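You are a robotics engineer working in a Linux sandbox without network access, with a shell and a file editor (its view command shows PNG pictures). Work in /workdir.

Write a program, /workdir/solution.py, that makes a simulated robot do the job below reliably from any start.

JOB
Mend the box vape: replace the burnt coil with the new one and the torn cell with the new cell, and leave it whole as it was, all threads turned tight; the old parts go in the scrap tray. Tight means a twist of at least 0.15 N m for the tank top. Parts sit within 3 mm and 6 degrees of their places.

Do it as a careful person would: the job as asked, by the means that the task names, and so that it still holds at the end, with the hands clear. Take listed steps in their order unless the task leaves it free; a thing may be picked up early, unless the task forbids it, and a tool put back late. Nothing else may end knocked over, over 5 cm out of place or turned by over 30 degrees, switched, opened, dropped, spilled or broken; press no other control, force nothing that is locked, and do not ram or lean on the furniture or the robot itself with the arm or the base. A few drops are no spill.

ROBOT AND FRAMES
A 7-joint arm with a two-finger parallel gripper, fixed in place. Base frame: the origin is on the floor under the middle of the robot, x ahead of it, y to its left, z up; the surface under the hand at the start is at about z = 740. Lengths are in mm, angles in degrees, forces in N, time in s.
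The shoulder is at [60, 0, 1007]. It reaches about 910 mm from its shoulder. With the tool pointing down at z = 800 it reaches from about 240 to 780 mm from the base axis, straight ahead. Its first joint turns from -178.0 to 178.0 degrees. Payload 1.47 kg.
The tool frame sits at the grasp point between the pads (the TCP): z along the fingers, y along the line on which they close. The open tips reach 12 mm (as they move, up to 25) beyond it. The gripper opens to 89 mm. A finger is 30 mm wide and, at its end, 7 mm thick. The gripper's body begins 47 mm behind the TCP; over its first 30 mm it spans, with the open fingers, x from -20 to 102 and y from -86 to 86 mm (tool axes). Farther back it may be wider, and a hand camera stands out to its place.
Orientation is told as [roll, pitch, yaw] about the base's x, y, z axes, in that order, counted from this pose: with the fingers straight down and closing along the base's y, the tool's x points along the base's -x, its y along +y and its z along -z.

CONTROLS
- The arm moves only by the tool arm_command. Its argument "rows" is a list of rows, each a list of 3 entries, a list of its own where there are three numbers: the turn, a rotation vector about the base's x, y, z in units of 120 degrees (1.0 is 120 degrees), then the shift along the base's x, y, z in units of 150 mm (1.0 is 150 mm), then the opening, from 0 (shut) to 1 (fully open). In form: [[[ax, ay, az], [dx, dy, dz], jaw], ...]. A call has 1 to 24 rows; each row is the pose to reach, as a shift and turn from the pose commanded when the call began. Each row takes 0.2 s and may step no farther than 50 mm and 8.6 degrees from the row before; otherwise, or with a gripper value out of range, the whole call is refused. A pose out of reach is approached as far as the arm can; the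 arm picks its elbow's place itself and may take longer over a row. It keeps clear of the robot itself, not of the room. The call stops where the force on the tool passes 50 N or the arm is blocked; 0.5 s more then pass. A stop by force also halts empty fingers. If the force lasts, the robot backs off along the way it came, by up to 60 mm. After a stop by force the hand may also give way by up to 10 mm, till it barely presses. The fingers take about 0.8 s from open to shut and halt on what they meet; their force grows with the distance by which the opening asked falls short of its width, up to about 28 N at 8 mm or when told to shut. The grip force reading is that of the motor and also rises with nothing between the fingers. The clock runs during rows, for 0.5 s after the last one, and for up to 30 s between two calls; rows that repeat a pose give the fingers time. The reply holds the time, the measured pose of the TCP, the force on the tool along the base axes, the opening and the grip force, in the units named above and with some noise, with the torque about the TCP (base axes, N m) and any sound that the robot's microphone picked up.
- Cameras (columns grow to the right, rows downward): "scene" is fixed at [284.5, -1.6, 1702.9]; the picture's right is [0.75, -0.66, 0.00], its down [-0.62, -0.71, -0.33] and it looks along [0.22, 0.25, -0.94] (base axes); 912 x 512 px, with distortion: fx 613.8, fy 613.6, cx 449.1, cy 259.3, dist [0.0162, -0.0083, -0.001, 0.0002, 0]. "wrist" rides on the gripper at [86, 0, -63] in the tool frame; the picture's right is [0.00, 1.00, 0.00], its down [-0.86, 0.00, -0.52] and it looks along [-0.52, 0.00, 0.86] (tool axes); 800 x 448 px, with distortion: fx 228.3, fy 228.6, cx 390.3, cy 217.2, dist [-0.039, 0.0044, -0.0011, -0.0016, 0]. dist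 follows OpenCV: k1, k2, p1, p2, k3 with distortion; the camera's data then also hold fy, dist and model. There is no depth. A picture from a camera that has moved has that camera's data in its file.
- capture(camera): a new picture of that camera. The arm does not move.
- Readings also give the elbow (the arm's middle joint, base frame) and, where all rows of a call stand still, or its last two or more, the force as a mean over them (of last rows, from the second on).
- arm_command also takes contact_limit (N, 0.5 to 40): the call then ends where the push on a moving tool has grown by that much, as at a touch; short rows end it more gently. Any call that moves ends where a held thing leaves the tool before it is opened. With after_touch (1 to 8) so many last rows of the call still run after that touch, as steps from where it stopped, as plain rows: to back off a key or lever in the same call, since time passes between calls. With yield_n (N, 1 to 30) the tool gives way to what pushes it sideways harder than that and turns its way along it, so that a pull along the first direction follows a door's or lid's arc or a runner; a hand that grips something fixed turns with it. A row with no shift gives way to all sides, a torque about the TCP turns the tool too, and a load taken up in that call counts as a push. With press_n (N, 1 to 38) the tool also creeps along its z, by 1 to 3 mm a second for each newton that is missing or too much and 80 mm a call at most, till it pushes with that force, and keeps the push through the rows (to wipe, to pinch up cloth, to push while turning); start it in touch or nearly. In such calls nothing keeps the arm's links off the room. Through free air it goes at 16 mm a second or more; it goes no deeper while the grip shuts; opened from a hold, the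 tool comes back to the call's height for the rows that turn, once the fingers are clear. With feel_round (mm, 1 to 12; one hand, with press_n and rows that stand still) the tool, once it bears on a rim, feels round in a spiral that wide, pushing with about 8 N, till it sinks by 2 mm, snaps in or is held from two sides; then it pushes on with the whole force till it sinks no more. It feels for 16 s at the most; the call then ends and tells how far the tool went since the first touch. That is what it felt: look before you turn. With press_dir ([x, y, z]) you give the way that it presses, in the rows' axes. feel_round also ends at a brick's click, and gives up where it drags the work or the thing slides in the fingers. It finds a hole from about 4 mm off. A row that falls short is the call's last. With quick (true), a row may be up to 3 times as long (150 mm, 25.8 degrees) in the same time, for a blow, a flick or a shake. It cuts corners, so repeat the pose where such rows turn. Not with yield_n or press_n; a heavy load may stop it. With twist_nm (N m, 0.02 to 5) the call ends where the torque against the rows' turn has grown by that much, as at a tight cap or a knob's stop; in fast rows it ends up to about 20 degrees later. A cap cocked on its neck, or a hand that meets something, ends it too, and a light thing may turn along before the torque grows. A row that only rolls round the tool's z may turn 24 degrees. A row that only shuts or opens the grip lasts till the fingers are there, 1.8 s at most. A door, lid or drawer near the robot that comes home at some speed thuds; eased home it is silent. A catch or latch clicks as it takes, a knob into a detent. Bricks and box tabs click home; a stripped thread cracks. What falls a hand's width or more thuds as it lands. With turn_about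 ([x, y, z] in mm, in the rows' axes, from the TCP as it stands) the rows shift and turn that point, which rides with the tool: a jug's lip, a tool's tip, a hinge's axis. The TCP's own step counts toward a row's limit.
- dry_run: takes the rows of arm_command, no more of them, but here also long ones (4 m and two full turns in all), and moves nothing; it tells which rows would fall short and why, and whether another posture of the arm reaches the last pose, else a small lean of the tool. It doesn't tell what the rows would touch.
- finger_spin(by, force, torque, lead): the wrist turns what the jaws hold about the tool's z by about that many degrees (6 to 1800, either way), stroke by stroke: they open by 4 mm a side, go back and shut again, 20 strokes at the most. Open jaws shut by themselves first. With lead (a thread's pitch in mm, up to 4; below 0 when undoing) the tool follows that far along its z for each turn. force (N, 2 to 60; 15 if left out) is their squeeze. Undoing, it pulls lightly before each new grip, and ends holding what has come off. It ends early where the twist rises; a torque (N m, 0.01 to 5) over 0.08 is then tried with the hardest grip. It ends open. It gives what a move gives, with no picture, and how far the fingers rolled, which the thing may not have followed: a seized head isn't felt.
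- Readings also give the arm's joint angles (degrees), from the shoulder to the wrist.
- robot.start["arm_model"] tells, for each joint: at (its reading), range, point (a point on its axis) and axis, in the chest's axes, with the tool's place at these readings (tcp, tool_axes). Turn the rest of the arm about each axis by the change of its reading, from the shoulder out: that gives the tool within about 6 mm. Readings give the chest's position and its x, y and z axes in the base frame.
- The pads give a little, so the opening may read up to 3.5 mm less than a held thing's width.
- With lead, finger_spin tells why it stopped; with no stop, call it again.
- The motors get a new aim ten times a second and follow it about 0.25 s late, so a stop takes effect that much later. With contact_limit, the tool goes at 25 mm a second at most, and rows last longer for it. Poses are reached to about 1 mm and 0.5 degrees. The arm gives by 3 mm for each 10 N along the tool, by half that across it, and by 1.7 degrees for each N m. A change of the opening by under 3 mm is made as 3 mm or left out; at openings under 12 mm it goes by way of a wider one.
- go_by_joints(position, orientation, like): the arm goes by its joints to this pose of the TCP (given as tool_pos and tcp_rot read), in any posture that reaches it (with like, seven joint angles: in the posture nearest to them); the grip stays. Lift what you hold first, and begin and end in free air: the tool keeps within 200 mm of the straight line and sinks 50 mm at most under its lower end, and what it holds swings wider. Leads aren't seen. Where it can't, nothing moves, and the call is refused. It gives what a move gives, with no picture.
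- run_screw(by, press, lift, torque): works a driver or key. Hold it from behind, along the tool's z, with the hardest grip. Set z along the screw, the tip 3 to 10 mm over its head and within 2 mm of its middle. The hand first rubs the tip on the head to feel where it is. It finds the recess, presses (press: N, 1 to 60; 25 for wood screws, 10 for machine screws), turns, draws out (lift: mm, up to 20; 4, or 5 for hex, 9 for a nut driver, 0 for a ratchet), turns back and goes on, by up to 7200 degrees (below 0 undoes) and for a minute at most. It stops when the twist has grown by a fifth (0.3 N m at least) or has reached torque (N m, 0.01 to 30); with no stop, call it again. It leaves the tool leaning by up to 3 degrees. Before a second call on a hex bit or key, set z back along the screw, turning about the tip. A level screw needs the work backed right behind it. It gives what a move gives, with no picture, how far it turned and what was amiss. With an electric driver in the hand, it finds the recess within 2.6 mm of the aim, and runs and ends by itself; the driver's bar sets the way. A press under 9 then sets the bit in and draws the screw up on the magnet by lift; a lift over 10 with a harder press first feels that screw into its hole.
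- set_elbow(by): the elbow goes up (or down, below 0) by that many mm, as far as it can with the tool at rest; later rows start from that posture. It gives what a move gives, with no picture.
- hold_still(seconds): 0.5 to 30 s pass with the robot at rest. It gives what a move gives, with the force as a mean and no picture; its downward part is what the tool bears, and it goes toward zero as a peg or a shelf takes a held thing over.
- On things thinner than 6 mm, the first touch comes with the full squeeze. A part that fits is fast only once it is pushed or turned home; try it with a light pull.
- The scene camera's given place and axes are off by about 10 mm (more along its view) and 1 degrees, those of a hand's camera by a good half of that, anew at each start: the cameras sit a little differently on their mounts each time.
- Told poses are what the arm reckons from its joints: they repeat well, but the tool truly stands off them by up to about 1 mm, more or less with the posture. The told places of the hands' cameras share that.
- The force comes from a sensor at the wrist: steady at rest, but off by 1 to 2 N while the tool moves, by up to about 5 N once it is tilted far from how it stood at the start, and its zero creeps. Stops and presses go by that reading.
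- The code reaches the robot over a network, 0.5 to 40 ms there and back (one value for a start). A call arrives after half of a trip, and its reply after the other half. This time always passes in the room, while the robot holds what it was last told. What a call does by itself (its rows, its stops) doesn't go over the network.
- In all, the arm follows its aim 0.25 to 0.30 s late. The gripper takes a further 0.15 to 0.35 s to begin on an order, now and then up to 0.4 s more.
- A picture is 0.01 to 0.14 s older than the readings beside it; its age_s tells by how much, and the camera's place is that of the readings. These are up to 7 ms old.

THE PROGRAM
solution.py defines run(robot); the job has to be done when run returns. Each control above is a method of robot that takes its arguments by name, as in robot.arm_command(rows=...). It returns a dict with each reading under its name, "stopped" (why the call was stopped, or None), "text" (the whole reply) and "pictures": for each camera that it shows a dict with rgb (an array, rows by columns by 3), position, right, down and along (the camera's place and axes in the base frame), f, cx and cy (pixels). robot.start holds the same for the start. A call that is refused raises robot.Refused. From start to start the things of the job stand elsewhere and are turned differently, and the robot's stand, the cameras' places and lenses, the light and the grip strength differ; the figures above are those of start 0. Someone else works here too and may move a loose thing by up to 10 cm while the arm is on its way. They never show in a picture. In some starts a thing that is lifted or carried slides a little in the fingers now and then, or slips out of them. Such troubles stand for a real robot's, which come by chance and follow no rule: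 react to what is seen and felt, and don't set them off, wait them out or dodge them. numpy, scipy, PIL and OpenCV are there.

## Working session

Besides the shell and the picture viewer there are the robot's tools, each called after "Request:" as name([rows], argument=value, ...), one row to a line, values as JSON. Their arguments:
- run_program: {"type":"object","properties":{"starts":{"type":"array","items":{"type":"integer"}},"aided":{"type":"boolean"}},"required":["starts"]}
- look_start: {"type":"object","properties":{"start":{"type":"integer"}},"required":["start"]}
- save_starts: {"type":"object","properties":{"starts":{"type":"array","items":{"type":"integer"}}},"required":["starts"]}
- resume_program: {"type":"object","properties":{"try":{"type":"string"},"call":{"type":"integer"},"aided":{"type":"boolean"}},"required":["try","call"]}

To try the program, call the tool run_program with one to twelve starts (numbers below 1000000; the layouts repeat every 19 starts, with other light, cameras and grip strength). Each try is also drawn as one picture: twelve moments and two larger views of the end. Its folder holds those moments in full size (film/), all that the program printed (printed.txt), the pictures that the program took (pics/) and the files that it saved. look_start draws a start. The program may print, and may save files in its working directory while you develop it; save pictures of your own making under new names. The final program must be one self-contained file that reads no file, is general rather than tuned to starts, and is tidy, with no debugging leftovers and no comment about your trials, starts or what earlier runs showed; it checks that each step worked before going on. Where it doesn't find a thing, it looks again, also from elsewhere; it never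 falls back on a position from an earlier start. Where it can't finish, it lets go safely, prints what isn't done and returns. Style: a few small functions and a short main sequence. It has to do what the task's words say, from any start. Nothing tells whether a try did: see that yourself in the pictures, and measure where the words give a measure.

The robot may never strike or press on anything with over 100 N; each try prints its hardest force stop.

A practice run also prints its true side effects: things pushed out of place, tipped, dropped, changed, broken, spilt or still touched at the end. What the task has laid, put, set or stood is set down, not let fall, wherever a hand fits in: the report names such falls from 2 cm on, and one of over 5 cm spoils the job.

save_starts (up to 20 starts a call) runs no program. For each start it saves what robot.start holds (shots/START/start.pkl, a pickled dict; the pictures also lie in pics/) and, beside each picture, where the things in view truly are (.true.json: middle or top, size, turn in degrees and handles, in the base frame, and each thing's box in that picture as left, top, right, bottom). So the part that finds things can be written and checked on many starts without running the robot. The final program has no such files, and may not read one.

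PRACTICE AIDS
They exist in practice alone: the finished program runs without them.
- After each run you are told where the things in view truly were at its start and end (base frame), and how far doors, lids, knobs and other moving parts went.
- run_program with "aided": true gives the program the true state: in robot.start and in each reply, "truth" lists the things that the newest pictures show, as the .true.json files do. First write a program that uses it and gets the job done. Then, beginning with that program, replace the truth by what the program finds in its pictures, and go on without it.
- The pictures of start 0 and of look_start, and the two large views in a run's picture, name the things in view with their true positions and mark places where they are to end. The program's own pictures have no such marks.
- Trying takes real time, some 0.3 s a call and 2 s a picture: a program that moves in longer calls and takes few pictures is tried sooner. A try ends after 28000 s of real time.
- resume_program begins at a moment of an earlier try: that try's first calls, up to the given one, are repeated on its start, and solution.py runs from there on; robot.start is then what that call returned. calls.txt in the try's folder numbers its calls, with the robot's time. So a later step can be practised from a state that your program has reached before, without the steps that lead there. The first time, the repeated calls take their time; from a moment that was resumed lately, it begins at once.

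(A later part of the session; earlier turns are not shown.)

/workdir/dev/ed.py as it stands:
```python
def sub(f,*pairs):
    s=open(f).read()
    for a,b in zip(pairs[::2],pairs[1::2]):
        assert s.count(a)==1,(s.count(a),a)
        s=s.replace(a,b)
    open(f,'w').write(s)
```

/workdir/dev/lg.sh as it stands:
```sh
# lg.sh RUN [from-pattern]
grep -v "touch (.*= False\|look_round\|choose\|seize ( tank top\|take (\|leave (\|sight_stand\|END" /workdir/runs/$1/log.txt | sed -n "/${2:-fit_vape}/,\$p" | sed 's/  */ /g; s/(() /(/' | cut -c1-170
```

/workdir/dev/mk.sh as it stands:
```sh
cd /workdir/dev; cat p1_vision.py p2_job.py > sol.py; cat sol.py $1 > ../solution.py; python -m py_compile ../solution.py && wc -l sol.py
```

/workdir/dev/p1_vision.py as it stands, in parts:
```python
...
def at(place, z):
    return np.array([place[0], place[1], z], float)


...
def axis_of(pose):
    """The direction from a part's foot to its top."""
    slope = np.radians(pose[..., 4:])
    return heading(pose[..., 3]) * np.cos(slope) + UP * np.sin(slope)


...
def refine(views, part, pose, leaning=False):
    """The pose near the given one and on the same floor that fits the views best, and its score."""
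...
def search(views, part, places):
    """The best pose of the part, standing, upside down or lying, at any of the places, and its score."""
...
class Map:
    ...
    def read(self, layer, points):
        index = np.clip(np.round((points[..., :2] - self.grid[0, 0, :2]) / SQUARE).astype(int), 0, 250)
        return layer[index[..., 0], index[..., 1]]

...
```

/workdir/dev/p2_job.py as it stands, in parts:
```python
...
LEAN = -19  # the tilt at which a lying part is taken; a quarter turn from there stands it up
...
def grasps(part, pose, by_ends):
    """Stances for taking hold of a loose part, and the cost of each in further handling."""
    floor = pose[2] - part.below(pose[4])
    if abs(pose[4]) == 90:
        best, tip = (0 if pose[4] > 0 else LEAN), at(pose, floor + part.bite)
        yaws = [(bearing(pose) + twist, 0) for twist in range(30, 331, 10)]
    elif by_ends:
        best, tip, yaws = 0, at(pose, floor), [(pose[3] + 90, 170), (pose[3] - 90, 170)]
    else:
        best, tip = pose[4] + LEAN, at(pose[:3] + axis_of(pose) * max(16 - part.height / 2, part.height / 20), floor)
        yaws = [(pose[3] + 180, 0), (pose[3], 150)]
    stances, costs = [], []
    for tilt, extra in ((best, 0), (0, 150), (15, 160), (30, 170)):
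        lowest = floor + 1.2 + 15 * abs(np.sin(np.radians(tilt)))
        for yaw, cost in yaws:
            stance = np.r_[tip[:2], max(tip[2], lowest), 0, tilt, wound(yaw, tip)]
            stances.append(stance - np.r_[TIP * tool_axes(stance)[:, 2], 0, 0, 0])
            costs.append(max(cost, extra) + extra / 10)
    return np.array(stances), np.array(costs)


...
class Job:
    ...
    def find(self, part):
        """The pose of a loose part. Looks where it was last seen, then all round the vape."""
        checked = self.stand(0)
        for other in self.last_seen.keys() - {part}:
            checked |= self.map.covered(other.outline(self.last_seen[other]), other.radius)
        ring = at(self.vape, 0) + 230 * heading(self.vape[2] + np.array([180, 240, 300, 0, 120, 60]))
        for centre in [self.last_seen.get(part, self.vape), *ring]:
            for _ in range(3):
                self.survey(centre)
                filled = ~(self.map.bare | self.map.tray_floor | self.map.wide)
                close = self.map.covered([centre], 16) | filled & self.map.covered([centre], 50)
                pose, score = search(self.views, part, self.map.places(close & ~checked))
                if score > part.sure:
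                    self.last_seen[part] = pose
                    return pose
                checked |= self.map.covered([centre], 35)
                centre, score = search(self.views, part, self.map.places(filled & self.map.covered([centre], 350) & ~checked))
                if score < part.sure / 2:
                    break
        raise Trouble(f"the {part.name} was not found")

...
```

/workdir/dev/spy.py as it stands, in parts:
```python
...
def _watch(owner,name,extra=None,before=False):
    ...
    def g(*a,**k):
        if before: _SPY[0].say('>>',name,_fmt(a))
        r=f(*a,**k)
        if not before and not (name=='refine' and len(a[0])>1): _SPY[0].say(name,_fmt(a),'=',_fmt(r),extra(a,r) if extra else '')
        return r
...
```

```bash
cd /workdir/dev; cat > e.py <<'E'
from ed import sub
sub('p2_job.py','''                if score > part.sure:
                    self.last_seen[part] = pose
''','''                if part in self.last_seen and part.sure / 2 < score < part.sure:  # it may have fallen against something
                    pose, score = refine(self.views, part, pose, leaning=True)
                    score *= 1.2
                if score > part.sure:
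                    self.last_seen[part] = pose
''','''        best, tip = pose[4] + LEAN, at(pose[:3] + axis_of(pose) * max(16 - part.height / 2, part.height / 20), floor)
''','''        best = LEAN + np.clip(pose[4], 0, 30)
        tip = at(pose[:3] + axis_of(pose) * max(16 - part.height / 2, part.height / 20), floor)
''')
sub('spy.py',"not (name=='refine' and len(a[0])>1)","not (name=='refine' and len(a[0])>1 and not k)")
E
python e.py; sh mk.sh spy.py
cat > sm.py <<'E'
import sys,re,glob,os
for r in sorted(glob.glob(f'/workdir/runs/{sys.argv[1]}*'),key=lambda r:int(r.split('start')[1])):
    L=open(r+'/log.txt').read().split('\n'); P=open(r+'/printed.txt').read()
    ev=[l for l in L if re.search(r' (LOST|SLID|SHORT|DROP|MOVED|STOP|Traceback|swing_to)',l) and 'contact' not in l and ' t=0.0 ' not in l]
    n=lambda k:sum(k in l for l in L)
    print(os.path.basename(r),P[:60].strip(),'| surveys',n(' look_round ('),'picks',n(' pick ('),'puts',n('>> put'),'probes',sum(1 for l in L if ' touch (' in l and '= True' in l))
    for l in ev[:int(sys.argv[2]) if len(sys.argv)>2 else 6]: print('    ',re.sub(' +',' ',l)[:150])
E
python sm.py 034
```

```text
1034 sol.py
034_start39 Stopped: the torn cell was not found. Not done: check that t | surveys 23 picks 6 puts 6 probes 20
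     #504 t=846.4 v103 >> swing_to ( [496.1 -62.6 -0. ] 320.00)
034_start40 Stopped: the torn cell was not found. Not done: check that t | surveys 22 picks 6 puts 6 probes 17
     #61 t=99.3 v12 SLID tank top [-0.1 -0.6 33.3] -> [-0.8 -0. 35.9] tilt 0 w 30.3 tcp [471.3 175.1 795.9]
     #208 t=345.1 v45 >> swing_to ( [473.5 160.5 0. ] 71.20)
     #385 t=635.1 v72 SLID new cell [-0.2 -0.7 43.2] -> [ 0.3 -0.4 45.3] tilt 0 w 17.7 tcp [569.7 157.3 901.3]
     #469 t=778.4 v93 >> swing_to ( [406.9 290.6 0. ] 320.00)
     #492 t=819.8 v103 >> swing_to ( [495.9 -63.7 -0. ] 320.00)
034_start43 Stopped: the burnt coil was not found. Not done: scrap the b | surveys 13 picks 0 puts 3 probes 3
     #58 t=93.5 v12 STOP stopped in row 4: the held thing left the tool; the commanded pose is now the measured one [619.9, 193.6, 919.1] [0.3, 0.4, -0.6]
     #58 t=93.5 v12 LOST tank top [620.0, 192.0, 855.0] tilt 0 tcp [619.9 193.6 919.1]
     #84 t=145.5 v17 SLID tank top [ 0.6 -0.2 33.6] -> [-1.7 0.3 34. ] tilt 0 w 30.0 tcp [620.4 192.6 889. ]
     #135 t=235.7 v27 STOP stopped in row 6: the held thing left the tool; the commanded pose is now the measured one [609.6, 51.1, 823.3] [-0.5, 0.5, 0.0]
     #135 t=235.7 v27 LOST burnt coil [610.0, 61.0, 753.0] tilt 34 tcp [609.6 51.1 823.3]
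     #194 t=334.1 v55 >> swing_to ( [497.4 -50.6 -0. ] 252.69)
034_start45 Stopped: row 1 steps farther than a row can; nothing moved. | surveys 9 picks 4 puts 4 probes 9
     #55 t=88.2 v12 SLID tank top [ 0.9 1.4 32.6] -> [-0.3 -0.9 33. ] tilt 1 w 30.4 tcp [571.6 92.2 888. ]
     #61 t=101.0 v12 STOP stopped in row 13: the held thing left the tool; the commanded pose is now the measured one [653.0, -5.8, 820.9] [0.0, 0.2, 1.0]
     #61 t=101.0 v12 LOST tank top [644.0, -3.0, 762.0] tilt 16 tcp [653. -5.8 820.9]
034_start47 The vape is mended and the old parts are in the scrap tray. | surveys 17 picks 6 puts 6 probes 45
034_start48 Stopped: row 1 steps farther than a row can; nothing moved. | surveys 8 picks 3 puts 3 probes 9
     #34 t=55.2 v12 SLID tank top [-1. 0.7 33.4] -> [ 0. -1.5 33.5] tilt 0 w 30.5 tcp [670.4 191.6 886.5]
     #35 t=57.1 v12 SLID tank top [ 0. -1.5 33.5] -> [ 0. 0.9 32.4] tilt 0 w 30.5 tcp [669.9 192.1 886.4]
     #55 t=89.5 v12 SLID tank top [-0.5 1.2 32.7] -> [ 0.3 -1.2 32.8] tilt 0 w 30.5 tcp [669.9 191.7 887.8]
     #56 t=91.4 v12 SLID tank top [ 0.3 -1.2 32.8] -> [ 1. 0.9 32.4] tilt 1 w 30.5 tcp [670.7 192. 888.4]
     #106 t=179.5 v22 SLID burnt coil [-1.1 0.3 23. ] -> [ 1.1 0.1 23. ] tilt 0 w 12.7 tcp [657.8 -8. 798. ]
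     #202 t=343.5 v45 SLID tank top [ 0.7 1.3 33.8] -> [ 0.7 -1. 34. ] tilt 0 w 30.5 tcp [625. 179.7 882. ]
034_start54 The vape is mended and the old parts are in the scrap tray. | surveys 19 picks 9 puts 6 probes 19
     #34 t=55.5 v12 SLID tank top [ 1.8 -1.3 33.1] -> [ 1. 2.2 33.5] tilt 0 w 30.0 tcp [569.1 294.6 886.5]
     #35 t=57.4 v12 SLID tank top [ 1. 2.2 33.5] -> [-0.2 -1.9 32.4] tilt 1 w 30.0 tcp [569. 296. 886.4]
     #41 t=67.3 v12 SLID tank top [-0.5 -1.2 32.9] -> [ 0. 1.7 33.1] tilt 0 w 30.5 tcp [569.1 294.6 887.1]
     #42 t=69.3 v12 SLID tank top [ 0. 1.7 33.1] -> [-1.5 -1.4 33. ] tilt 0 w 30.5 tcp [568.7 294.4 887. ]
     #48 t=79.0 v12 SLID tank top [ 0.6 -1. 33.1] -> [ 0.1 2.2 32.3] tilt 0 w 30.5 tcp [568.8 293.8 887.3]
     #49 t=80.9 v12 SLID tank top [ 0.1 2.2 32.3] -> [-1.1 -2. 32.5] tilt 0 w 30.5 tcp [570.2 294. 887.5]
```

Request:
run_program(starts=[43,45,48,41,42,44,46,49,50,51,52,53], aided=true)

```text
start 43: the program ran to its end; ended at 959 s after 585 calls; force stops 0; side effects: none; picture: runs/035_start43/film.png
truly, at the start (base frame, mm): new coil middle [467.0, 354.0, 752.0], turned -69.0 degrees; tank glass middle [620.0, 193.0, 845.0], turned -90.0 degrees; new cell middle [701.0, 294.0, 772.0], turned 166.0 degrees; tank top middle [620.0, 193.0, 853.0], turned -90.0 degrees; drip tip middle [620.0, 193.0, 878.0], turned -90.0 degrees; cell cap middle [620.0, 157.0, 831.0], turned -90.0 degrees; scrap top [610.0, -15.0, 744.0], turned -90.0 degrees; thumb nut middle [540.0, -190.0, 747.0], turned -90.0 degrees; scrap tray middle [610.0, -15.0, 750.0], turned -90.0 degrees; thumb nut middle [600.0, -190.0, 747.0], turned -90.0 degrees
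truly, at the end (base frame, mm): tank glass middle [620.0, 193.0, 845.0], turned 52.0 degrees; tank top middle [620.0, 193.0, 853.0], turned 146.0 degrees; drip tip middle [620.0, 193.0, 878.0], turned 146.0 degrees; cell cap middle [620.0, 157.0, 831.0], turned -19.0 degrees; burnt coil middle [606.0, -2.0, 756.0], turned 80.0 degrees; torn cell middle [590.0, -35.0, 776.0], turned -72.0 degrees; scrap top [610.0, -15.0, 744.0], turned -90.0 degrees; scrap tray middle [610.0, -15.0, 750.0], turned -90.0 degrees; box vape middle [620.0, 175.0, 790.0], turned -90.0 degrees; thumb nut middle [600.0, -190.0, 747.0], turned -90.0 degrees; thumb nut middle [540.0, -190.0, 747.0], turned -90.0 degrees; thumb nut middle [660.0, -190.0, 747.0], turned -90.0 degrees; thumb nut middle [720.0, -190.0, 747.0], turned -90.0 degrees; bearing bar middle [585.0, -260.0, 747.0], turned -90.0 degrees; bearing bar middle [585.0, -315.0, 747.0], turned -90.0 degrees; mill hopper middle [720.0, -295.0, 761.0], turned -90.0 degrees
The vape is mended and the old parts are in the scrap tray.

start 45: the program ran to its end; ended at 756 s after 440 calls; force stops 0; side effects: none; picture: runs/035_start45/film.png
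truly, at the start (base frame, mm): new coil middle [394.0, 144.0, 752.0], turned 48.0 degrees; tank glass middle [570.0, 93.0, 845.0], turned -90.0 degrees; new cell middle [507.0, -82.0, 772.0], turned -104.0 degrees; tank top middle [570.0, 93.0, 853.0], turned -90.0 degrees; drip tip middle [570.0, 93.0, 878.0], turned -90.0 degrees; cell cap middle [570.0, 57.0, 831.0], turned -90.0 degrees; scrap top [488.0, 99.0, 744.0], turned -87.0 degrees; thumb nut middle [490.0, -290.0, 747.0], turned -90.0 degrees
truly, at the end (base frame, mm): tank glass middle [571.0, 93.0, 845.0], turned -90.0 degrees; tank top middle [570.0, 93.0, 853.0], turned 115.0 degrees; drip tip middle [570.0, 93.0, 878.0], turned 115.0 degrees; cell cap middle [570.0, 57.0, 831.0], turned 136.0 degrees; burnt coil middle [490.0, 91.0, 756.0], turned 166.0 degrees; torn cell middle [472.0, 123.0, 776.0], turned -85.0 degrees; scrap top [488.0, 99.0, 744.0], turned -87.0 degrees; scrap tray middle [488.0, 99.0, 750.0], turned -87.0 degrees; box vape middle [570.0, 75.0, 790.0], turned -90.0 degrees; spares holder middle [540.0, 245.0, 753.0], turned -90.0 degrees; vape leaflet middle [847.0, -42.0, 873.0], turned -83.0 degrees
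The vape is mended and the old parts are in the scrap tray.

start 48: the program ran to its end; ended at 723 s after 435 calls; force stops 0; side effects: none; picture: runs/035_start48/film.png
truly, at the start (base frame, mm): new coil middle [657.0, 270.0, 752.0], turned -120.0 degrees; tank glass middle [670.0, 193.0, 845.0], turned -90.0 degrees; new cell middle [562.0, 289.0, 777.0], turned -103.0 degrees; tank top middle [670.0, 193.0, 853.0], turned -90.0 degrees; drip tip middle [670.0, 193.0, 878.0], turned -90.0 degrees; cell cap middle [670.0, 157.0, 831.0], turned -90.0 degrees; scrap top [660.0, -15.0, 744.0], turned -90.0 degrees; thumb nut middle [590.0, -190.0, 747.0], turned -90.0 degrees; scrap tray middle [660.0, -15.0, 750.0], turned -90.0 degrees; thumb nut middle [650.0, -190.0, 747.0], turned -90.0 degrees; box vape middle [670.0, 175.0, 790.0], turned -90.0 degrees
truly, at the end (base frame, mm): tank glass middle [670.0, 192.0, 845.0], turned -100.0 degrees; tank top middle [670.0, 192.0, 853.0], turned 118.0 degrees; drip tip middle [670.0, 192.0, 878.0], turned 118.0 degrees; cell cap middle [670.0, 156.0, 831.0], turned -90.0 degrees; burnt coil middle [659.0, -7.0, 756.0], turned 79.0 degrees; torn cell middle [642.0, 26.0, 776.0], turned -117.0 degrees; scrap top [660.0, -15.0, 744.0], turned -90.0 degrees; scrap tray middle [660.0, -15.0, 750.0], turned -90.0 degrees; box vape middle [670.0, 174.0, 790.0], turned -90.0 degrees; thumb nut middle [650.0, -190.0, 747.0], turned -90.0 degrees; thumb nut middle [590.0, -190.0, 747.0], turned -90.0 degrees; spares holder middle [578.0, 291.0, 753.0], turned -63.0 degrees; thumb nut middle [710.0, -190.0, 747.0], turned -90.0 degrees; vape leaflet middle [923.0, 109.0, 873.0], turned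 -108.0 degrees; thumb nut middle [770.0, -190.0, 747.0], turned -90.0 degrees; bearing bar middle [635.0, -260.0, 747.0], turned -90.0 degrees
The vape is mended and the old parts are in the scrap tray.

start 41: the program ran to its end; ended at 766 s after 459 calls; force stops 0; side effects: none; picture: runs/035_start41/film.png
truly, at the start (base frame, mm): new coil middle [516.0, -172.0, 752.0], turned -50.0 degrees; tank glass middle [620.0, -157.0, 845.0], turned -90.0 degrees; new cell middle [701.0, 76.0, 772.0], turned 161.0 degrees; tank top middle [620.0, -157.0, 853.0], turned -90.0 degrees; drip tip middle [620.0, -157.0, 878.0], turned -90.0 degrees; cell cap middle [620.0, -193.0, 831.0], turned -90.0 degrees; scrap top [610.0, -365.0, 744.0], turned -90.0 degrees; box vape middle [620.0, -175.0, 790.0], turned -90.0 degrees; scrap tray middle [610.0, -365.0, 750.0], turned -90.0 degrees; thumb nut middle [540.0, -540.0, 747.0], turned -90.0 degrees
truly, at the end (base frame, mm): tank glass middle [620.0, -158.0, 845.0], turned -152.0 degrees; tank top middle [620.0, -157.0, 853.0], turned 167.0 degrees; drip tip middle [620.0, -157.0, 878.0], turned 167.0 degrees; cell cap middle [620.0, -193.0, 831.0], turned -120.0 degrees; burnt coil middle [599.0, -340.0, 756.0], turned -170.0 degrees; torn cell middle [599.0, -388.0, 776.0], turned -95.0 degrees; scrap top [610.0, -365.0, 744.0], turned -90.0 degrees; scrap tray middle [610.0, -365.0, 750.0], turned -90.0 degrees; box vape middle [620.0, -175.0, 790.0], turned -90.0 degrees; vape leaflet middle [775.0, -274.0, 873.0], turned -90.0 degrees; thumb nut middle [600.0, -540.0, 747.0], turned -90.0 degrees; thumb nut middle [540.0, -540.0, 747.0], turned -90.0 degrees; thumb nut middle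 [660.0, -540.0, 747.0], turned -90.0 degrees; thumb nut middle [720.0, -540.0, 747.0], turned -90.0 degrees; bearing bar middle [585.0, -610.0, 747.0], turned -90.0 degrees; bearing bar middle [585.0, -665.0, 747.0], turned -90.0 degrees
The vape is mended and the old parts are in the scrap tray.

start 42: the program ran to its end; ended at 835 s after 491 calls; force stops 0; side effects: none; picture: runs/035_start42/film.png
truly, at the start (base frame, mm): new coil middle [519.0, 346.0, 752.0], turned 59.0 degrees; tank glass middle [620.0, 143.0, 845.0], turned -90.0 degrees; new cell middle [507.0, 274.0, 772.0], turned -113.0 degrees; tank top middle [620.0, 143.0, 853.0], turned -90.0 degrees; drip tip middle [620.0, 143.0, 878.0], turned -90.0 degrees; cell cap middle [620.0, 107.0, 831.0], turned -90.0 degrees; scrap top [610.0, -65.0, 744.0], turned -90.0 degrees; spares holder middle [590.0, 295.0, 753.0], turned -90.0 degrees; box vape middle [620.0, 125.0, 790.0], turned -90.0 degrees
truly, at the end (base frame, mm): tank glass middle [620.0, 144.0, 845.0], turned -110.0 degrees; tank top middle [620.0, 144.0, 853.0], turned 111.0 degrees; drip tip middle [620.0, 144.0, 878.0], turned 111.0 degrees; cell cap middle [620.0, 108.0, 831.0], turned -91.0 degrees; burnt coil middle [604.0, -44.0, 756.0], turned -144.0 degrees; torn cell middle [619.0, -75.0, 776.0], turned -122.0 degrees; scrap top [610.0, -65.0, 744.0], turned -90.0 degrees; scrap tray middle [610.0, -65.0, 750.0], turned -90.0 degrees; box vape middle [620.0, 126.0, 790.0], turned -90.0 degrees; thumb nut middle [600.0, -240.0, 747.0], turned -90.0 degrees; thumb nut middle [660.0, -240.0, 747.0], turned -90.0 degrees; thumb nut middle [540.0, -240.0, 747.0], turned -90.0 degrees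; vape leaflet middle [832.0, 61.0, 873.0], turned -107.0 degrees; thumb nut middle [720.0, -240.0, 747.0], turned -90.0 degrees; bearing bar middle [585.0, -310.0, 747.0], turned -90.0 degrees; mill hopper middle [720.0, -345.0, 761.0], turned -90.0 degrees
The vape is mended and the old parts are in the scrap tray.

start 44: the program ran to its end; ended at 739 s after 450 calls; force stops 0; side effects: none; picture: runs/035_start44/film.png
truly, at the start (base frame, mm): new coil middle [455.0, 169.0, 752.0], turned -2.0 degrees; tank glass middle [570.0, 93.0, 845.0], turned -90.0 degrees; new cell middle [523.0, -11.0, 772.0], turned 88.0 degrees; tank top middle [570.0, 93.0, 853.0], turned -90.0 degrees; drip tip middle [570.0, 93.0, 878.0], turned -90.0 degrees; cell cap middle [570.0, 57.0, 831.0], turned -90.0 degrees; scrap top [560.0, -115.0, 744.0], turned -90.0 degrees; thumb nut middle [490.0, -290.0, 747.0], turned -90.0 degrees; thumb nut middle [550.0, -290.0, 747.0], turned -90.0 degrees; bearing bar middle [535.0, -360.0, 747.0], turned -90.0 degrees; bearing bar middle [535.0, -415.0, 747.0], turned -90.0 degrees; side frame middle [535.0, -475.0, 775.0], turned -90.0 degrees; thumb nut middle [610.0, -290.0, 747.0], turned -90.0 degrees; scrap tray middle [560.0, -115.0, 750.0], turned -90.0 degrees
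truly, at the end (base frame, mm): tank glass middle [570.0, 93.0, 845.0], turned -89.0 degrees; tank top middle [570.0, 93.0, 853.0], turned 123.0 degrees; drip tip middle [570.0, 93.0, 878.0], turned 123.0 degrees; cell cap middle [570.0, 57.0, 831.0], turned -41.0 degrees; burnt coil middle [566.0, -101.0, 756.0], turned -89.0 degrees; torn cell middle [535.0, -86.0, 776.0], turned -90.0 degrees; scrap top [560.0, -115.0, 744.0], turned -90.0 degrees; scrap tray middle [560.0, -115.0, 750.0], turned -90.0 degrees; box vape middle [570.0, 75.0, 790.0], turned -90.0 degrees; thumb nut middle [550.0, -290.0, 747.0], turned -90.0 degrees; thumb nut middle [490.0, -290.0, 747.0], turned -90.0 degrees; thumb nut middle [610.0, -290.0, 747.0], turned -90.0 degrees; thumb nut middle [670.0, -290.0, 747.0], turned -90.0 degrees; vape leaflet middle [753.0, 156.0, 873.0], turned -84.0 degrees; bearing bar middle [535.0, -360.0, 747.0], turned -90.0 degrees; spares holder middle [540.0, 245.0, 753.0], turned -90.0 degrees
The vape is mended and the old parts are in the scrap tray.

start 46: the program ran to its end; ended at 824 s after 494 calls; force stops 0; side effects: none; picture: runs/035_start46/film.png
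truly, at the start (base frame, mm): new coil middle [384.0, 596.0, 752.0], turned -77.0 degrees; tank glass middle [479.0, 469.0, 845.0], turned -45.0 degrees; new cell middle [482.0, 371.0, 772.0], turned 48.0 degrees; tank top middle [479.0, 469.0, 853.0], turned -45.0 degrees; drip tip middle [479.0, 469.0, 878.0], turned -45.0 degrees; cell cap middle [504.0, 443.0, 831.0], turned -45.0 degrees; scrap top [619.0, 315.0, 744.0], turned -45.0 degrees; spares holder middle [350.0, 555.0, 753.0], turned -45.0 degrees; box vape middle [491.0, 456.0, 790.0], turned -45.0 degrees
truly, at the end (base frame, mm): tank glass middle [478.0, 468.0, 845.0], turned -34.0 degrees; tank top middle [478.0, 469.0, 853.0], turned -15.0 degrees; drip tip middle [478.0, 469.0, 878.0], turned -15.0 degrees; cell cap middle [504.0, 443.0, 831.0], turned -55.0 degrees; burnt coil middle [607.0, 331.0, 756.0], turned 69.0 degrees; torn cell middle [638.0, 296.0, 776.0], turned 23.0 degrees; scrap top [619.0, 315.0, 744.0], turned -45.0 degrees; scrap tray middle [619.0, 315.0, 750.0], turned -45.0 degrees; box vape middle [491.0, 456.0, 790.0], turned -45.0 degrees; thumb nut middle [735.0, 184.0, 747.0], turned -45.0 degrees; thumb nut middle [693.0, 142.0, 747.0], turned -45.0 degrees; thumb nut middle [778.0, 226.0, 747.0], turned -45.0 degrees; thumb nut middle [820.0, 269.0, 747.0], turned -45.0 degrees; bearing bar middle [774.0, 124.0, 747.0], turned -45.0 degrees; bearing bar middle [813.0, 85.0, 747.0], turned -45.0 degrees; mill hopper middle [894.0, 195.0, 761.0], turned -45.0 degrees
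The vape is mended and the old parts are in the scrap tray.

start 49: the program ran to its end; ended at 765 s after 456 calls; force stops 0; side effects: none; picture: runs/035_start49/film.png
truly, at the start (base frame, mm): new coil middle [496.0, 170.0, 752.0], turned -166.0 degrees; tank glass middle [620.0, 343.0, 845.0], turned -90.0 degrees; new cell middle [565.0, 388.0, 772.0], turned 0.0 degrees; tank top middle [620.0, 343.0, 853.0], turned -90.0 degrees; drip tip middle [620.0, 343.0, 878.0], turned -90.0 degrees; cell cap middle [620.0, 307.0, 831.0], turned -90.0 degrees; scrap top [610.0, 135.0, 744.0], turned -90.0 degrees; thumb nut middle [540.0, -40.0, 747.0], turned -90.0 degrees; scrap tray middle [610.0, 135.0, 750.0], turned -90.0 degrees; thumb nut middle [600.0, -40.0, 747.0], turned -90.0 degrees
truly, at the end (base frame, mm): tank glass middle [620.0, 343.0, 845.0], turned -139.0 degrees; tank top middle [620.0, 343.0, 853.0], turned 107.0 degrees; drip tip middle [620.0, 343.0, 878.0], turned 107.0 degrees; cell cap middle [620.0, 307.0, 831.0], turned -21.0 degrees; burnt coil middle [608.0, 152.0, 756.0], turned 75.0 degrees; torn cell middle [591.0, 104.0, 776.0], turned -88.0 degrees; scrap top [610.0, 135.0, 744.0], turned -90.0 degrees; scrap tray middle [610.0, 135.0, 750.0], turned -90.0 degrees; thumb nut middle [600.0, -40.0, 747.0], turned -90.0 degrees; thumb nut middle [540.0, -40.0, 747.0], turned -90.0 degrees; box vape middle [620.0, 325.0, 790.0], turned -90.0 degrees; thumb nut middle [660.0, -40.0, 747.0], turned -90.0 degrees; thumb nut middle [720.0, -40.0, 747.0], turned -90.0 degrees; bearing bar middle [585.0, -110.0, 747.0], turned -90.0 degrees; bearing bar middle [585.0, -165.0, 747.0], turned -90.0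 degrees; mill hopper middle [720.0, -145.0, 761.0], turned -90.0 degrees
The vape is mended and the old parts are in the scrap tray.

start 50: the program ran to its end; ended at 738 s after 439 calls; force stops 0; side effects: none; picture: runs/035_start50/film.png
truly, at the start (base frame, mm): new coil middle [647.0, 353.0, 752.0], turned -109.0 degrees; tank glass middle [570.0, 93.0, 845.0], turned -90.0 degrees; new cell middle [426.0, 110.0, 772.0], turned -131.0 degrees; tank top middle [570.0, 93.0, 853.0], turned -90.0 degrees; drip tip middle [570.0, 93.0, 878.0], turned -90.0 degrees; cell cap middle [570.0, 57.0, 831.0], turned -90.0 degrees; scrap top [560.0, -115.0, 744.0], turned -90.0 degrees; thumb nut middle [490.0, -290.0, 747.0], turned -90.0 degrees; thumb nut middle [550.0, -290.0, 747.0], turned -90.0 degrees; scrap tray middle [560.0, -115.0, 750.0], turned -90.0 degrees; bearing bar middle [535.0, -360.0, 747.0], turned -90.0 degrees; thumb nut middle [610.0, -290.0, 747.0], turned -90.0 degrees; bearing bar middle [535.0, -415.0, 747.0], turned -90.0 degrees; thumb nut middle [670.0, -290.0, 747.0], turned -90.0 degrees; box vape middle [570.0, 75.0, 790.0], turned -90.0 degrees; side frame middle [535.0, -475.0, 775.0], turned -90.0 degrees
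truly, at the end (base frame, mm): tank glass middle [571.0, 94.0, 845.0], turned -91.0 degrees; tank top middle [570.0, 94.0, 853.0], turned 173.0 degrees; drip tip middle [570.0, 94.0, 878.0], turned 173.0 degrees; cell cap middle [570.0, 58.0, 831.0], turned 28.0 degrees; burnt coil middle [569.0, -97.0, 756.0], turned -90.0 degrees; torn cell middle [552.0, -146.0, 776.0], turned -96.0 degrees; scrap top [561.0, -115.0, 744.0], turned -90.0 degrees; scrap tray middle [561.0, -115.0, 750.0], turned -90.0 degrees; thumb nut middle [550.0, -290.0, 747.0], turned -90.0 degrees; box vape middle [570.0, 76.0, 790.0], turned -90.0 degrees; thumb nut middle [490.0, -290.0, 747.0], turned -90.0 degrees; thumb nut middle [610.0, -290.0, 747.0], turned -90.0 degrees; thumb nut middle [670.0, -290.0, 747.0], turned -90.0 degrees; bearing bar middle [535.0, -360.0, 747.0], turned -90.0 degrees; vape leaflet middle [793.0, 21.0, 873.0], turned -96.0 degrees; mill hopper middle [670.0, -395.0, 761.0], turned -90.0 degrees
The vape is mended and the old parts are in the scrap tray.

start 51: the program ran to its end; ended at 761 s after 454 calls; force stops 0; side effects: none; picture: runs/035_start51/film.png
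truly, at the start (base frame, mm): new coil middle [508.0, 71.0, 752.0], turned 68.0 degrees; tank glass middle [570.0, 143.0, 845.0], turned -90.0 degrees; new cell middle [497.0, 449.0, 772.0], turned 110.0 degrees; tank top middle [570.0, 143.0, 853.0], turned -90.0 degrees; drip tip middle [570.0, 143.0, 878.0], turned -90.0 degrees; cell cap middle [570.0, 107.0, 831.0], turned -90.0 degrees; scrap top [560.0, -65.0, 744.0], turned -90.0 degrees; spares holder middle [540.0, 295.0, 753.0], turned -90.0 degrees
truly, at the end (base frame, mm): tank glass middle [570.0, 143.0, 845.0], turned -154.0 degrees; tank top middle [570.0, 143.0, 853.0], turned 121.0 degrees; drip tip middle [570.0, 143.0, 878.0], turned 121.0 degrees; cell cap middle [570.0, 107.0, 831.0], turned 39.0 degrees; burnt coil middle [569.0, -57.0, 756.0], turned 94.0 degrees; torn cell middle [535.0, -39.0, 776.0], turned -88.0 degrees; scrap top [560.0, -65.0, 744.0], turned -90.0 degrees; scrap tray middle [560.0, -65.0, 750.0], turned -90.0 degrees; box vape middle [570.0, 125.0, 790.0], turned -89.0 degrees; thumb nut middle [550.0, -240.0, 747.0], turned -90.0 degrees; thumb nut middle [490.0, -240.0, 747.0], turned -90.0 degrees; thumb nut middle [610.0, -240.0, 747.0], turned -90.0 degrees; thumb nut middle [670.0, -240.0, 747.0], turned -90.0 degrees; vape leaflet middle [800.0, 137.0, 873.0], turned -76.0 degrees; bearing bar middle [535.0, -310.0, 747.0], turned -90.0 degrees; spares holder middle [540.0, 295.0, 753.0], turned -90.0 degrees
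The vape is mended and the old parts are in the scrap tray.

start 52: the program ran to its end; ended at 744 s after 439 calls; force stops 0; side effects: none; picture: runs/035_start52/film.png
truly, at the start (base frame, mm): new coil middle [624.0, 296.0, 752.0], turned 31.0 degrees; tank glass middle [570.0, 243.0, 845.0], turned -90.0 degrees; new cell middle [489.0, 555.0, 772.0], turned -50.0 degrees; tank top middle [570.0, 243.0, 853.0], turned -90.0 degrees; drip tip middle [570.0, 243.0, 878.0], turned -90.0 degrees; cell cap middle [570.0, 207.0, 831.0], turned -90.0 degrees; scrap top [560.0, 35.0, 744.0], turned -90.0 degrees; scrap tray middle [560.0, 35.0, 750.0], turned -90.0 degrees; thumb nut middle [490.0, -140.0, 747.0], turned -90.0 degrees; thumb nut middle [550.0, -140.0, 747.0], turned -90.0 degrees; box vape middle [570.0, 225.0, 790.0], turned -90.0 degrees; bearing bar middle [535.0, -210.0, 747.0], turned -90.0 degrees; thumb nut middle [610.0, -140.0, 747.0], turned -90.0 degrees; bearing bar middle [535.0, -265.0, 747.0], turned -90.0 degrees; thumb nut middle [670.0, -140.0, 747.0], turned -90.0 degrees
truly, at the end (base frame, mm): tank glass middle [570.0, 243.0, 845.0], turned -50.0 degrees; tank top middle [570.0, 244.0, 853.0], turned 111.0 degrees; drip tip middle [570.0, 244.0, 878.0], turned 111.0 degrees; cell cap middle [570.0, 208.0, 831.0], turned -91.0 degrees; burnt coil middle [558.0, 51.0, 756.0], turned -54.0 degrees; torn cell middle [541.0, 4.0, 776.0], turned -78.0 degrees; scrap top [560.0, 35.0, 744.0], turned -90.0 degrees; scrap tray middle [560.0, 35.0, 750.0], turned -90.0 degrees; thumb nut middle [550.0, -140.0, 747.0], turned -90.0 degrees; thumb nut middle [490.0, -140.0, 747.0], turned -90.0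 degrees; box vape middle [570.0, 226.0, 790.0], turned -90.0 degrees; thumb nut middle [610.0, -140.0, 747.0], turned -90.0 degrees; thumb nut middle [670.0, -140.0, 747.0], turned -90.0 degrees; bearing bar middle [535.0, -210.0, 747.0], turned -90.0 degrees; vape leaflet middle [780.0, 184.0, 873.0], turned -95.0 degrees; bearing bar middle [535.0, -265.0, 747.0], turned -90.0 degrees
The vape is mended and the old parts are in the scrap tray.

start 53: the program ran to its end; ended at 945 s after 546 calls; force stops 0; side effects: none; picture: runs/035_start53/film.png
truly, at the start (base frame, mm): new coil middle [514.0, 381.0, 752.0], turned -148.0 degrees; tank glass middle [620.0, 193.0, 845.0], turned -90.0 degrees; new cell middle [597.0, 434.0, 772.0], turned -14.0 degrees; tank top middle [620.0, 193.0, 853.0], turned -90.0 degrees; drip tip middle [620.0, 193.0, 878.0], turned -90.0 degrees; cell cap middle [620.0, 157.0, 831.0], turned -90.0 degrees; scrap top [610.0, -15.0, 744.0], turned -90.0 degrees; box vape middle [620.0, 175.0, 790.0], turned -90.0 degrees; spares holder middle [590.0, 345.0, 753.0], turned -90.0 degrees
truly, at the end (base frame, mm): tank glass middle [620.0, 192.0, 845.0], turned -100.0 degrees; new cell middle [620.0, 157.0, 803.0], turned -1.0 degrees; tank top middle [620.0, 193.0, 853.0], turned 104.0 degrees; drip tip middle [620.0, 193.0, 878.0], turned 104.0 degrees; cell cap middle [568.0, 218.0, 750.0], turned 151.0 degrees; burnt coil middle [608.0, -5.0, 756.0], turned 80.0 degrees; torn cell middle [592.0, -37.0, 776.0], turned -81.0 degrees; scrap top [610.0, -15.0, 744.0], turned -90.0 degrees; box vape middle [620.0, 175.0, 790.0], turned -90.0 degrees; spares holder middle [590.0, 345.0, 753.0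], turned -90.0 degrees; vape leaflet middle [832.0, 148.0, 873.0], turned -79.0 degrees; scrap tray middle [610.0, -15.0, 750.0], turned -90.0 degrees; thumb nut middle [540.0, -190.0, 747.0], turned -90.0 degrees; thumb nut middle [600.0, -190.0, 747.0], turned -90.0 degrees
Stopped: the cell cap could not be brought to its place. Not done: fit the cell cap; press it home; check that the burnt coil is in the tray; check that the torn cell is in the tray
```

```bash
cd /workdir/dev; cp sol.py ok_035.py; sed -i "s/(LOST|SLID|SHORT/(LOST|SHORT/" sm.py; python sm.py 035 8;  sh lg.sh 035_start53 "bring ( cell cap seat" | head -30
```

```text
035_start41 The vape is mended and the old parts are in the scrap tray. | surveys 16 picks 6 puts 6 probes 18
035_start42 The vape is mended and the old parts are in the scrap tray. | surveys 17 picks 7 puts 6 probes 18
     #133 t=228.8 v32 MOVED new coil [519.0, 346.0, 752.0] -> [467.0, 362.0, 752.0] tilt 0 yaw 59.0 48.0 w 27.3 tcp [519.3 345.4 799.4]
035_start43 The vape is mended and the old parts are in the scrap tray. | surveys 18 picks 7 puts 7 probes 45
     #207 t=360.7 v45 MOVED new coil [620.0, 192.0, 837.0] -> [619.0, 194.0, 865.0] tilt 0 yaw 30.0 34.0 w 30.4 tcp [619.8 193.9 919.2]
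     #207 t=360.7 v45 MOVED tank glass [620.0, 193.0, 845.0] -> [620.0, 194.0, 873.0] tilt 0 yaw 49.0 48.0 w 30.4 tcp [619.8 193.9 919.2]
     #207 t=360.7 v45 MOVED cell cap [620.0, 157.0, 831.0] -> [620.0, 158.0, 859.0] tilt 0 yaw -90.0 -90.0 w 30.4 tcp [619.8 193.9 919.2]
     #207 t=360.7 v45 MOVED box vape [620.0, 175.0, 790.0] -> [619.0, 176.0, 819.0] tilt 0 yaw -90.0 -90.0 w 30.4 tcp [619.8 193.9 919.2]
     #208 t=364.0 v45 MOVED new coil [619.0, 194.0, 865.0] -> [620.0, 194.0, 837.0] tilt 0 yaw 34.0 34.0 w 30.4 tcp [619.9 193.7 891.3]
     #208 t=364.0 v45 MOVED tank glass [620.0, 194.0, 873.0] -> [620.0, 194.0, 845.0] tilt 0 yaw 48.0 48.0 w 30.4 tcp [619.9 193.7 891.3]
     #208 t=364.0 v45 MOVED cell cap [620.0, 158.0, 859.0] -> [620.0, 158.0, 831.0] tilt 0 yaw -90.0 -90.0 w 30.4 tcp [619.9 193.7 891.3]
     #208 t=364.0 v45 MOVED box vape [619.0, 176.0, 819.0] -> [620.0, 175.0, 791.0] tilt 0 yaw -90.0 -90.0 w 30.4 tcp [619.9 193.7 891.3]
035_start44 The vape is mended and the old parts are in the scrap tray. | surveys 15 picks 5 puts 5 probes 21
035_start45 The vape is mended and the old parts are in the scrap tray. | surveys 15 picks 5 puts 5 probes 16
     #154 t=273.3 v33 >> swing_to ( [498.4 -40.6 -0. ] 40.00)
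035_start46 The vape is mended and the old parts are in the scrap tray. | surveys 17 picks 7 puts 6 probes 19
     #202 t=342.4 v45 STOP stopped in row 6: the held thing left the tool; the commanded pose is now the measured one [412.1, 431.6, 857.6] [0.2, -0.2, 0.2
     #202 t=342.4 v45 LOST tank top [374.0, 421.0, 754.0] tilt 78 tcp [412.1 431.6 857.6]
     #389 t=652.7 v73 >> swing_to ( [407.3 290. 0. ] 320.00)
035_start48 The vape is mended and the old parts are in the scrap tray. | surveys 15 picks 5 puts 5 probes 16
035_start49 The vape is mended and the old parts are in the scrap tray. | surveys 15 picks 5 puts 5 probes 18
035_start50 The vape is mended and the old parts are in the scrap tray. | surveys 15 picks 5 puts 5 probes 16
     #200 t=342.3 v45 >> swing_to ( [493.5 80.4 0. ] 80.69)
     #351 t=588.0 v65 >> swing_to ( [484.4 124.1 0. ] 40.00)
035_start51 The vape is mended and the old parts are in the scrap tray. | surveys 16 picks 6 puts 5 probes 16
     #397 t=665.2 v75 >> swing_to ( [495.4 67.8 0. ] 252.88)
035_start52 The vape is mended and the old parts are in the scrap tray. | surveys 15 picks 5 puts 5 probes 17
     #416 t=708.9 v72 >> swing_to ( [495.9 64.1 0. ] 40.00)
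035_start53 Stopped: the cell cap could not be brought to its place. Not | surveys 22 picks 14 puts 5 probes 15
     #391 t=659.8 v72 STOP stopped in row 5: the held thing left the tool; the commanded pose is now the measured one [527.2, 204.9, 847.2] [-0.9, 0.5, 0.3
     #391 t=659.8 v72 LOST cell cap [568.0, 218.0, 750.0] tilt 0 tcp [527.2 204.9 847.2]
#371 t=626.1 v66 >> bring ( cell cap seat)
#383 t=643.5 v71 search (cell cap [104]) = ([527.8 203.9 750.5 0. 90. ] 0.68) err [-0.2 -0.1 0.5] tilt 0
#387 t=652.6 v72 refine (cell cap [527.8 203.9 750.5 0. 90. ]) = ([527.1 203.8 750.5 0. 90. ] 0.59) err [-0.9 -0.2 0.5] tilt 0
#387 t=652.6 v72 refine (cell cap [527.8 203.9 750.5 180. -90. ]) = ([526.5 204.1 750.5 180. -90. ] 0.21) err [-1.5 0.1 0.5] tilt 0
#390 t=658.1 v72 seize ( cell cap [527.1 203.8 750.5 0. 90. ]) = True w 27.6 [-0.2 -0. 18.8]
#390 t=658.1 v72 pick ( cell cap) = True 
#390 t=658.1 v72 >> seat ( cell cap)
#391 t=659.8 v72 STOP stopped in row 5: the held thing left the tool; the commanded pose is now the measured one [527.2, 204.9, 847.2] [-0.9, 0.5, 0.3]
#391 t=659.8 v72 LOST cell cap [568.0, 218.0, 750.0] tilt 0 tcp [527.2 204.9 847.2]
#402 t=675.2 v77 search (cell cap [114]) = ([567.9 217.8 750.5 0. 90. ] 0.56) err [-0.1 -0.2 0.5] tilt 0
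#407 t=687.6 v78 refine (cell cap [567.9 217.8 750.5 0. 90. ]) = ([567.9 220.7 750.5 0. 90. ] 0.01) err [-0.1 2.7 0.5] tilt 0
#407 t=687.6 v78 refine (cell cap [567.9 217.8 750.5 180. -90. ]) = ([570. 209.7 750.5 180. -90. ] 0.01) err [ 2. -8.3 0.5] tilt 0
#407 t=687.6 v78 pick ( cell cap) = False 
#419 t=705.9 v83 search (cell cap [177]) = ([568.4 217.7 750.5 0. 90. ] 0.62) err [ 0.4 -0.3 0.5] tilt 0
#423 t=716.5 v83 touch ( 796.00) = True [568.9 217.3 805.3] +9.3
#423 t=716.5 v83 pick ( cell cap) = False 
#435 t=732.8 v88 search (cell cap [196]) = ([568.6 218.3 750.5 0. 90. ] 0.56) err [0.6 0.3 0.5] tilt 0
#440 t=745.5 v89 refine (cell cap [568.6 218.3 750.5 0. 90. ]) = ([567.7 218.7 750.5 0. 90. ] 0.01) err [-0.3 0.7 0.5] tilt 0
#440 t=745.5 v89 refine (cell cap [568.6 218.3 750.5 180. -90. ]) = ([567.7 199.4 750.5 180. -90. ] 0.01) err [ -0.3 -18.6 0.5] tilt 0
#440 t=745.5 v89 pick ( cell cap) = False 
#452 t=763.8 v94 search (cell cap [202]) = ([568.6 217.9 750.5 0. 90. ] 0.56) err [ 0.6 -0.1 0.5] tilt 0
#456 t=774.8 v94 touch ( 796.00) = True [569.1 217.6 805.4] +9.4
#456 t=774.8 v94 pick ( cell cap) = False 
#468 t=791.8 v99 search (cell cap [204]) = ([568.7 217.8 750.5 0. 90. ] 0.59) err [ 0.7 -0.2 0.5] tilt 0
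#473 t=804.0 v100 refine (cell cap [568.7 217.8 750.5 0. 90. ]) = ([568.4 219.1 750.5 0. 90. ] 0.01) err [0.4 1.1 0.5] tilt 0
#473 t=804.0 v100 refine (cell cap [568.7 217.8 750.5 180. -90. ]) = ([567. 203.7 750.5 180. -90. ] 0.01) err [ -1. -14.3 0.5] tilt 0
#473 t=804.0 v100 pick ( cell cap) = False 
#485 t=822.2 v105 search (cell cap [201]) = ([568.4 218.1 750.5 0. 90. ] 0.61) err [0.4 0.1 0.5] tilt 0
#491 t=837.5 v106 refine (cell cap [568.4 218.1 750.5 0. 90. ]) = ([564.8 218.8 750.5 0. 90. ] 0.09) err [-3.2 0.8 0.5] tilt 0
#491 t=837.5 v106 refine (cell cap [568.4 218.1 750.5 180. -90. ]) = ([567.1 218. 750.5 180. -90. ] 0.10) err [-0.9 0. 0.5] tilt 0
```

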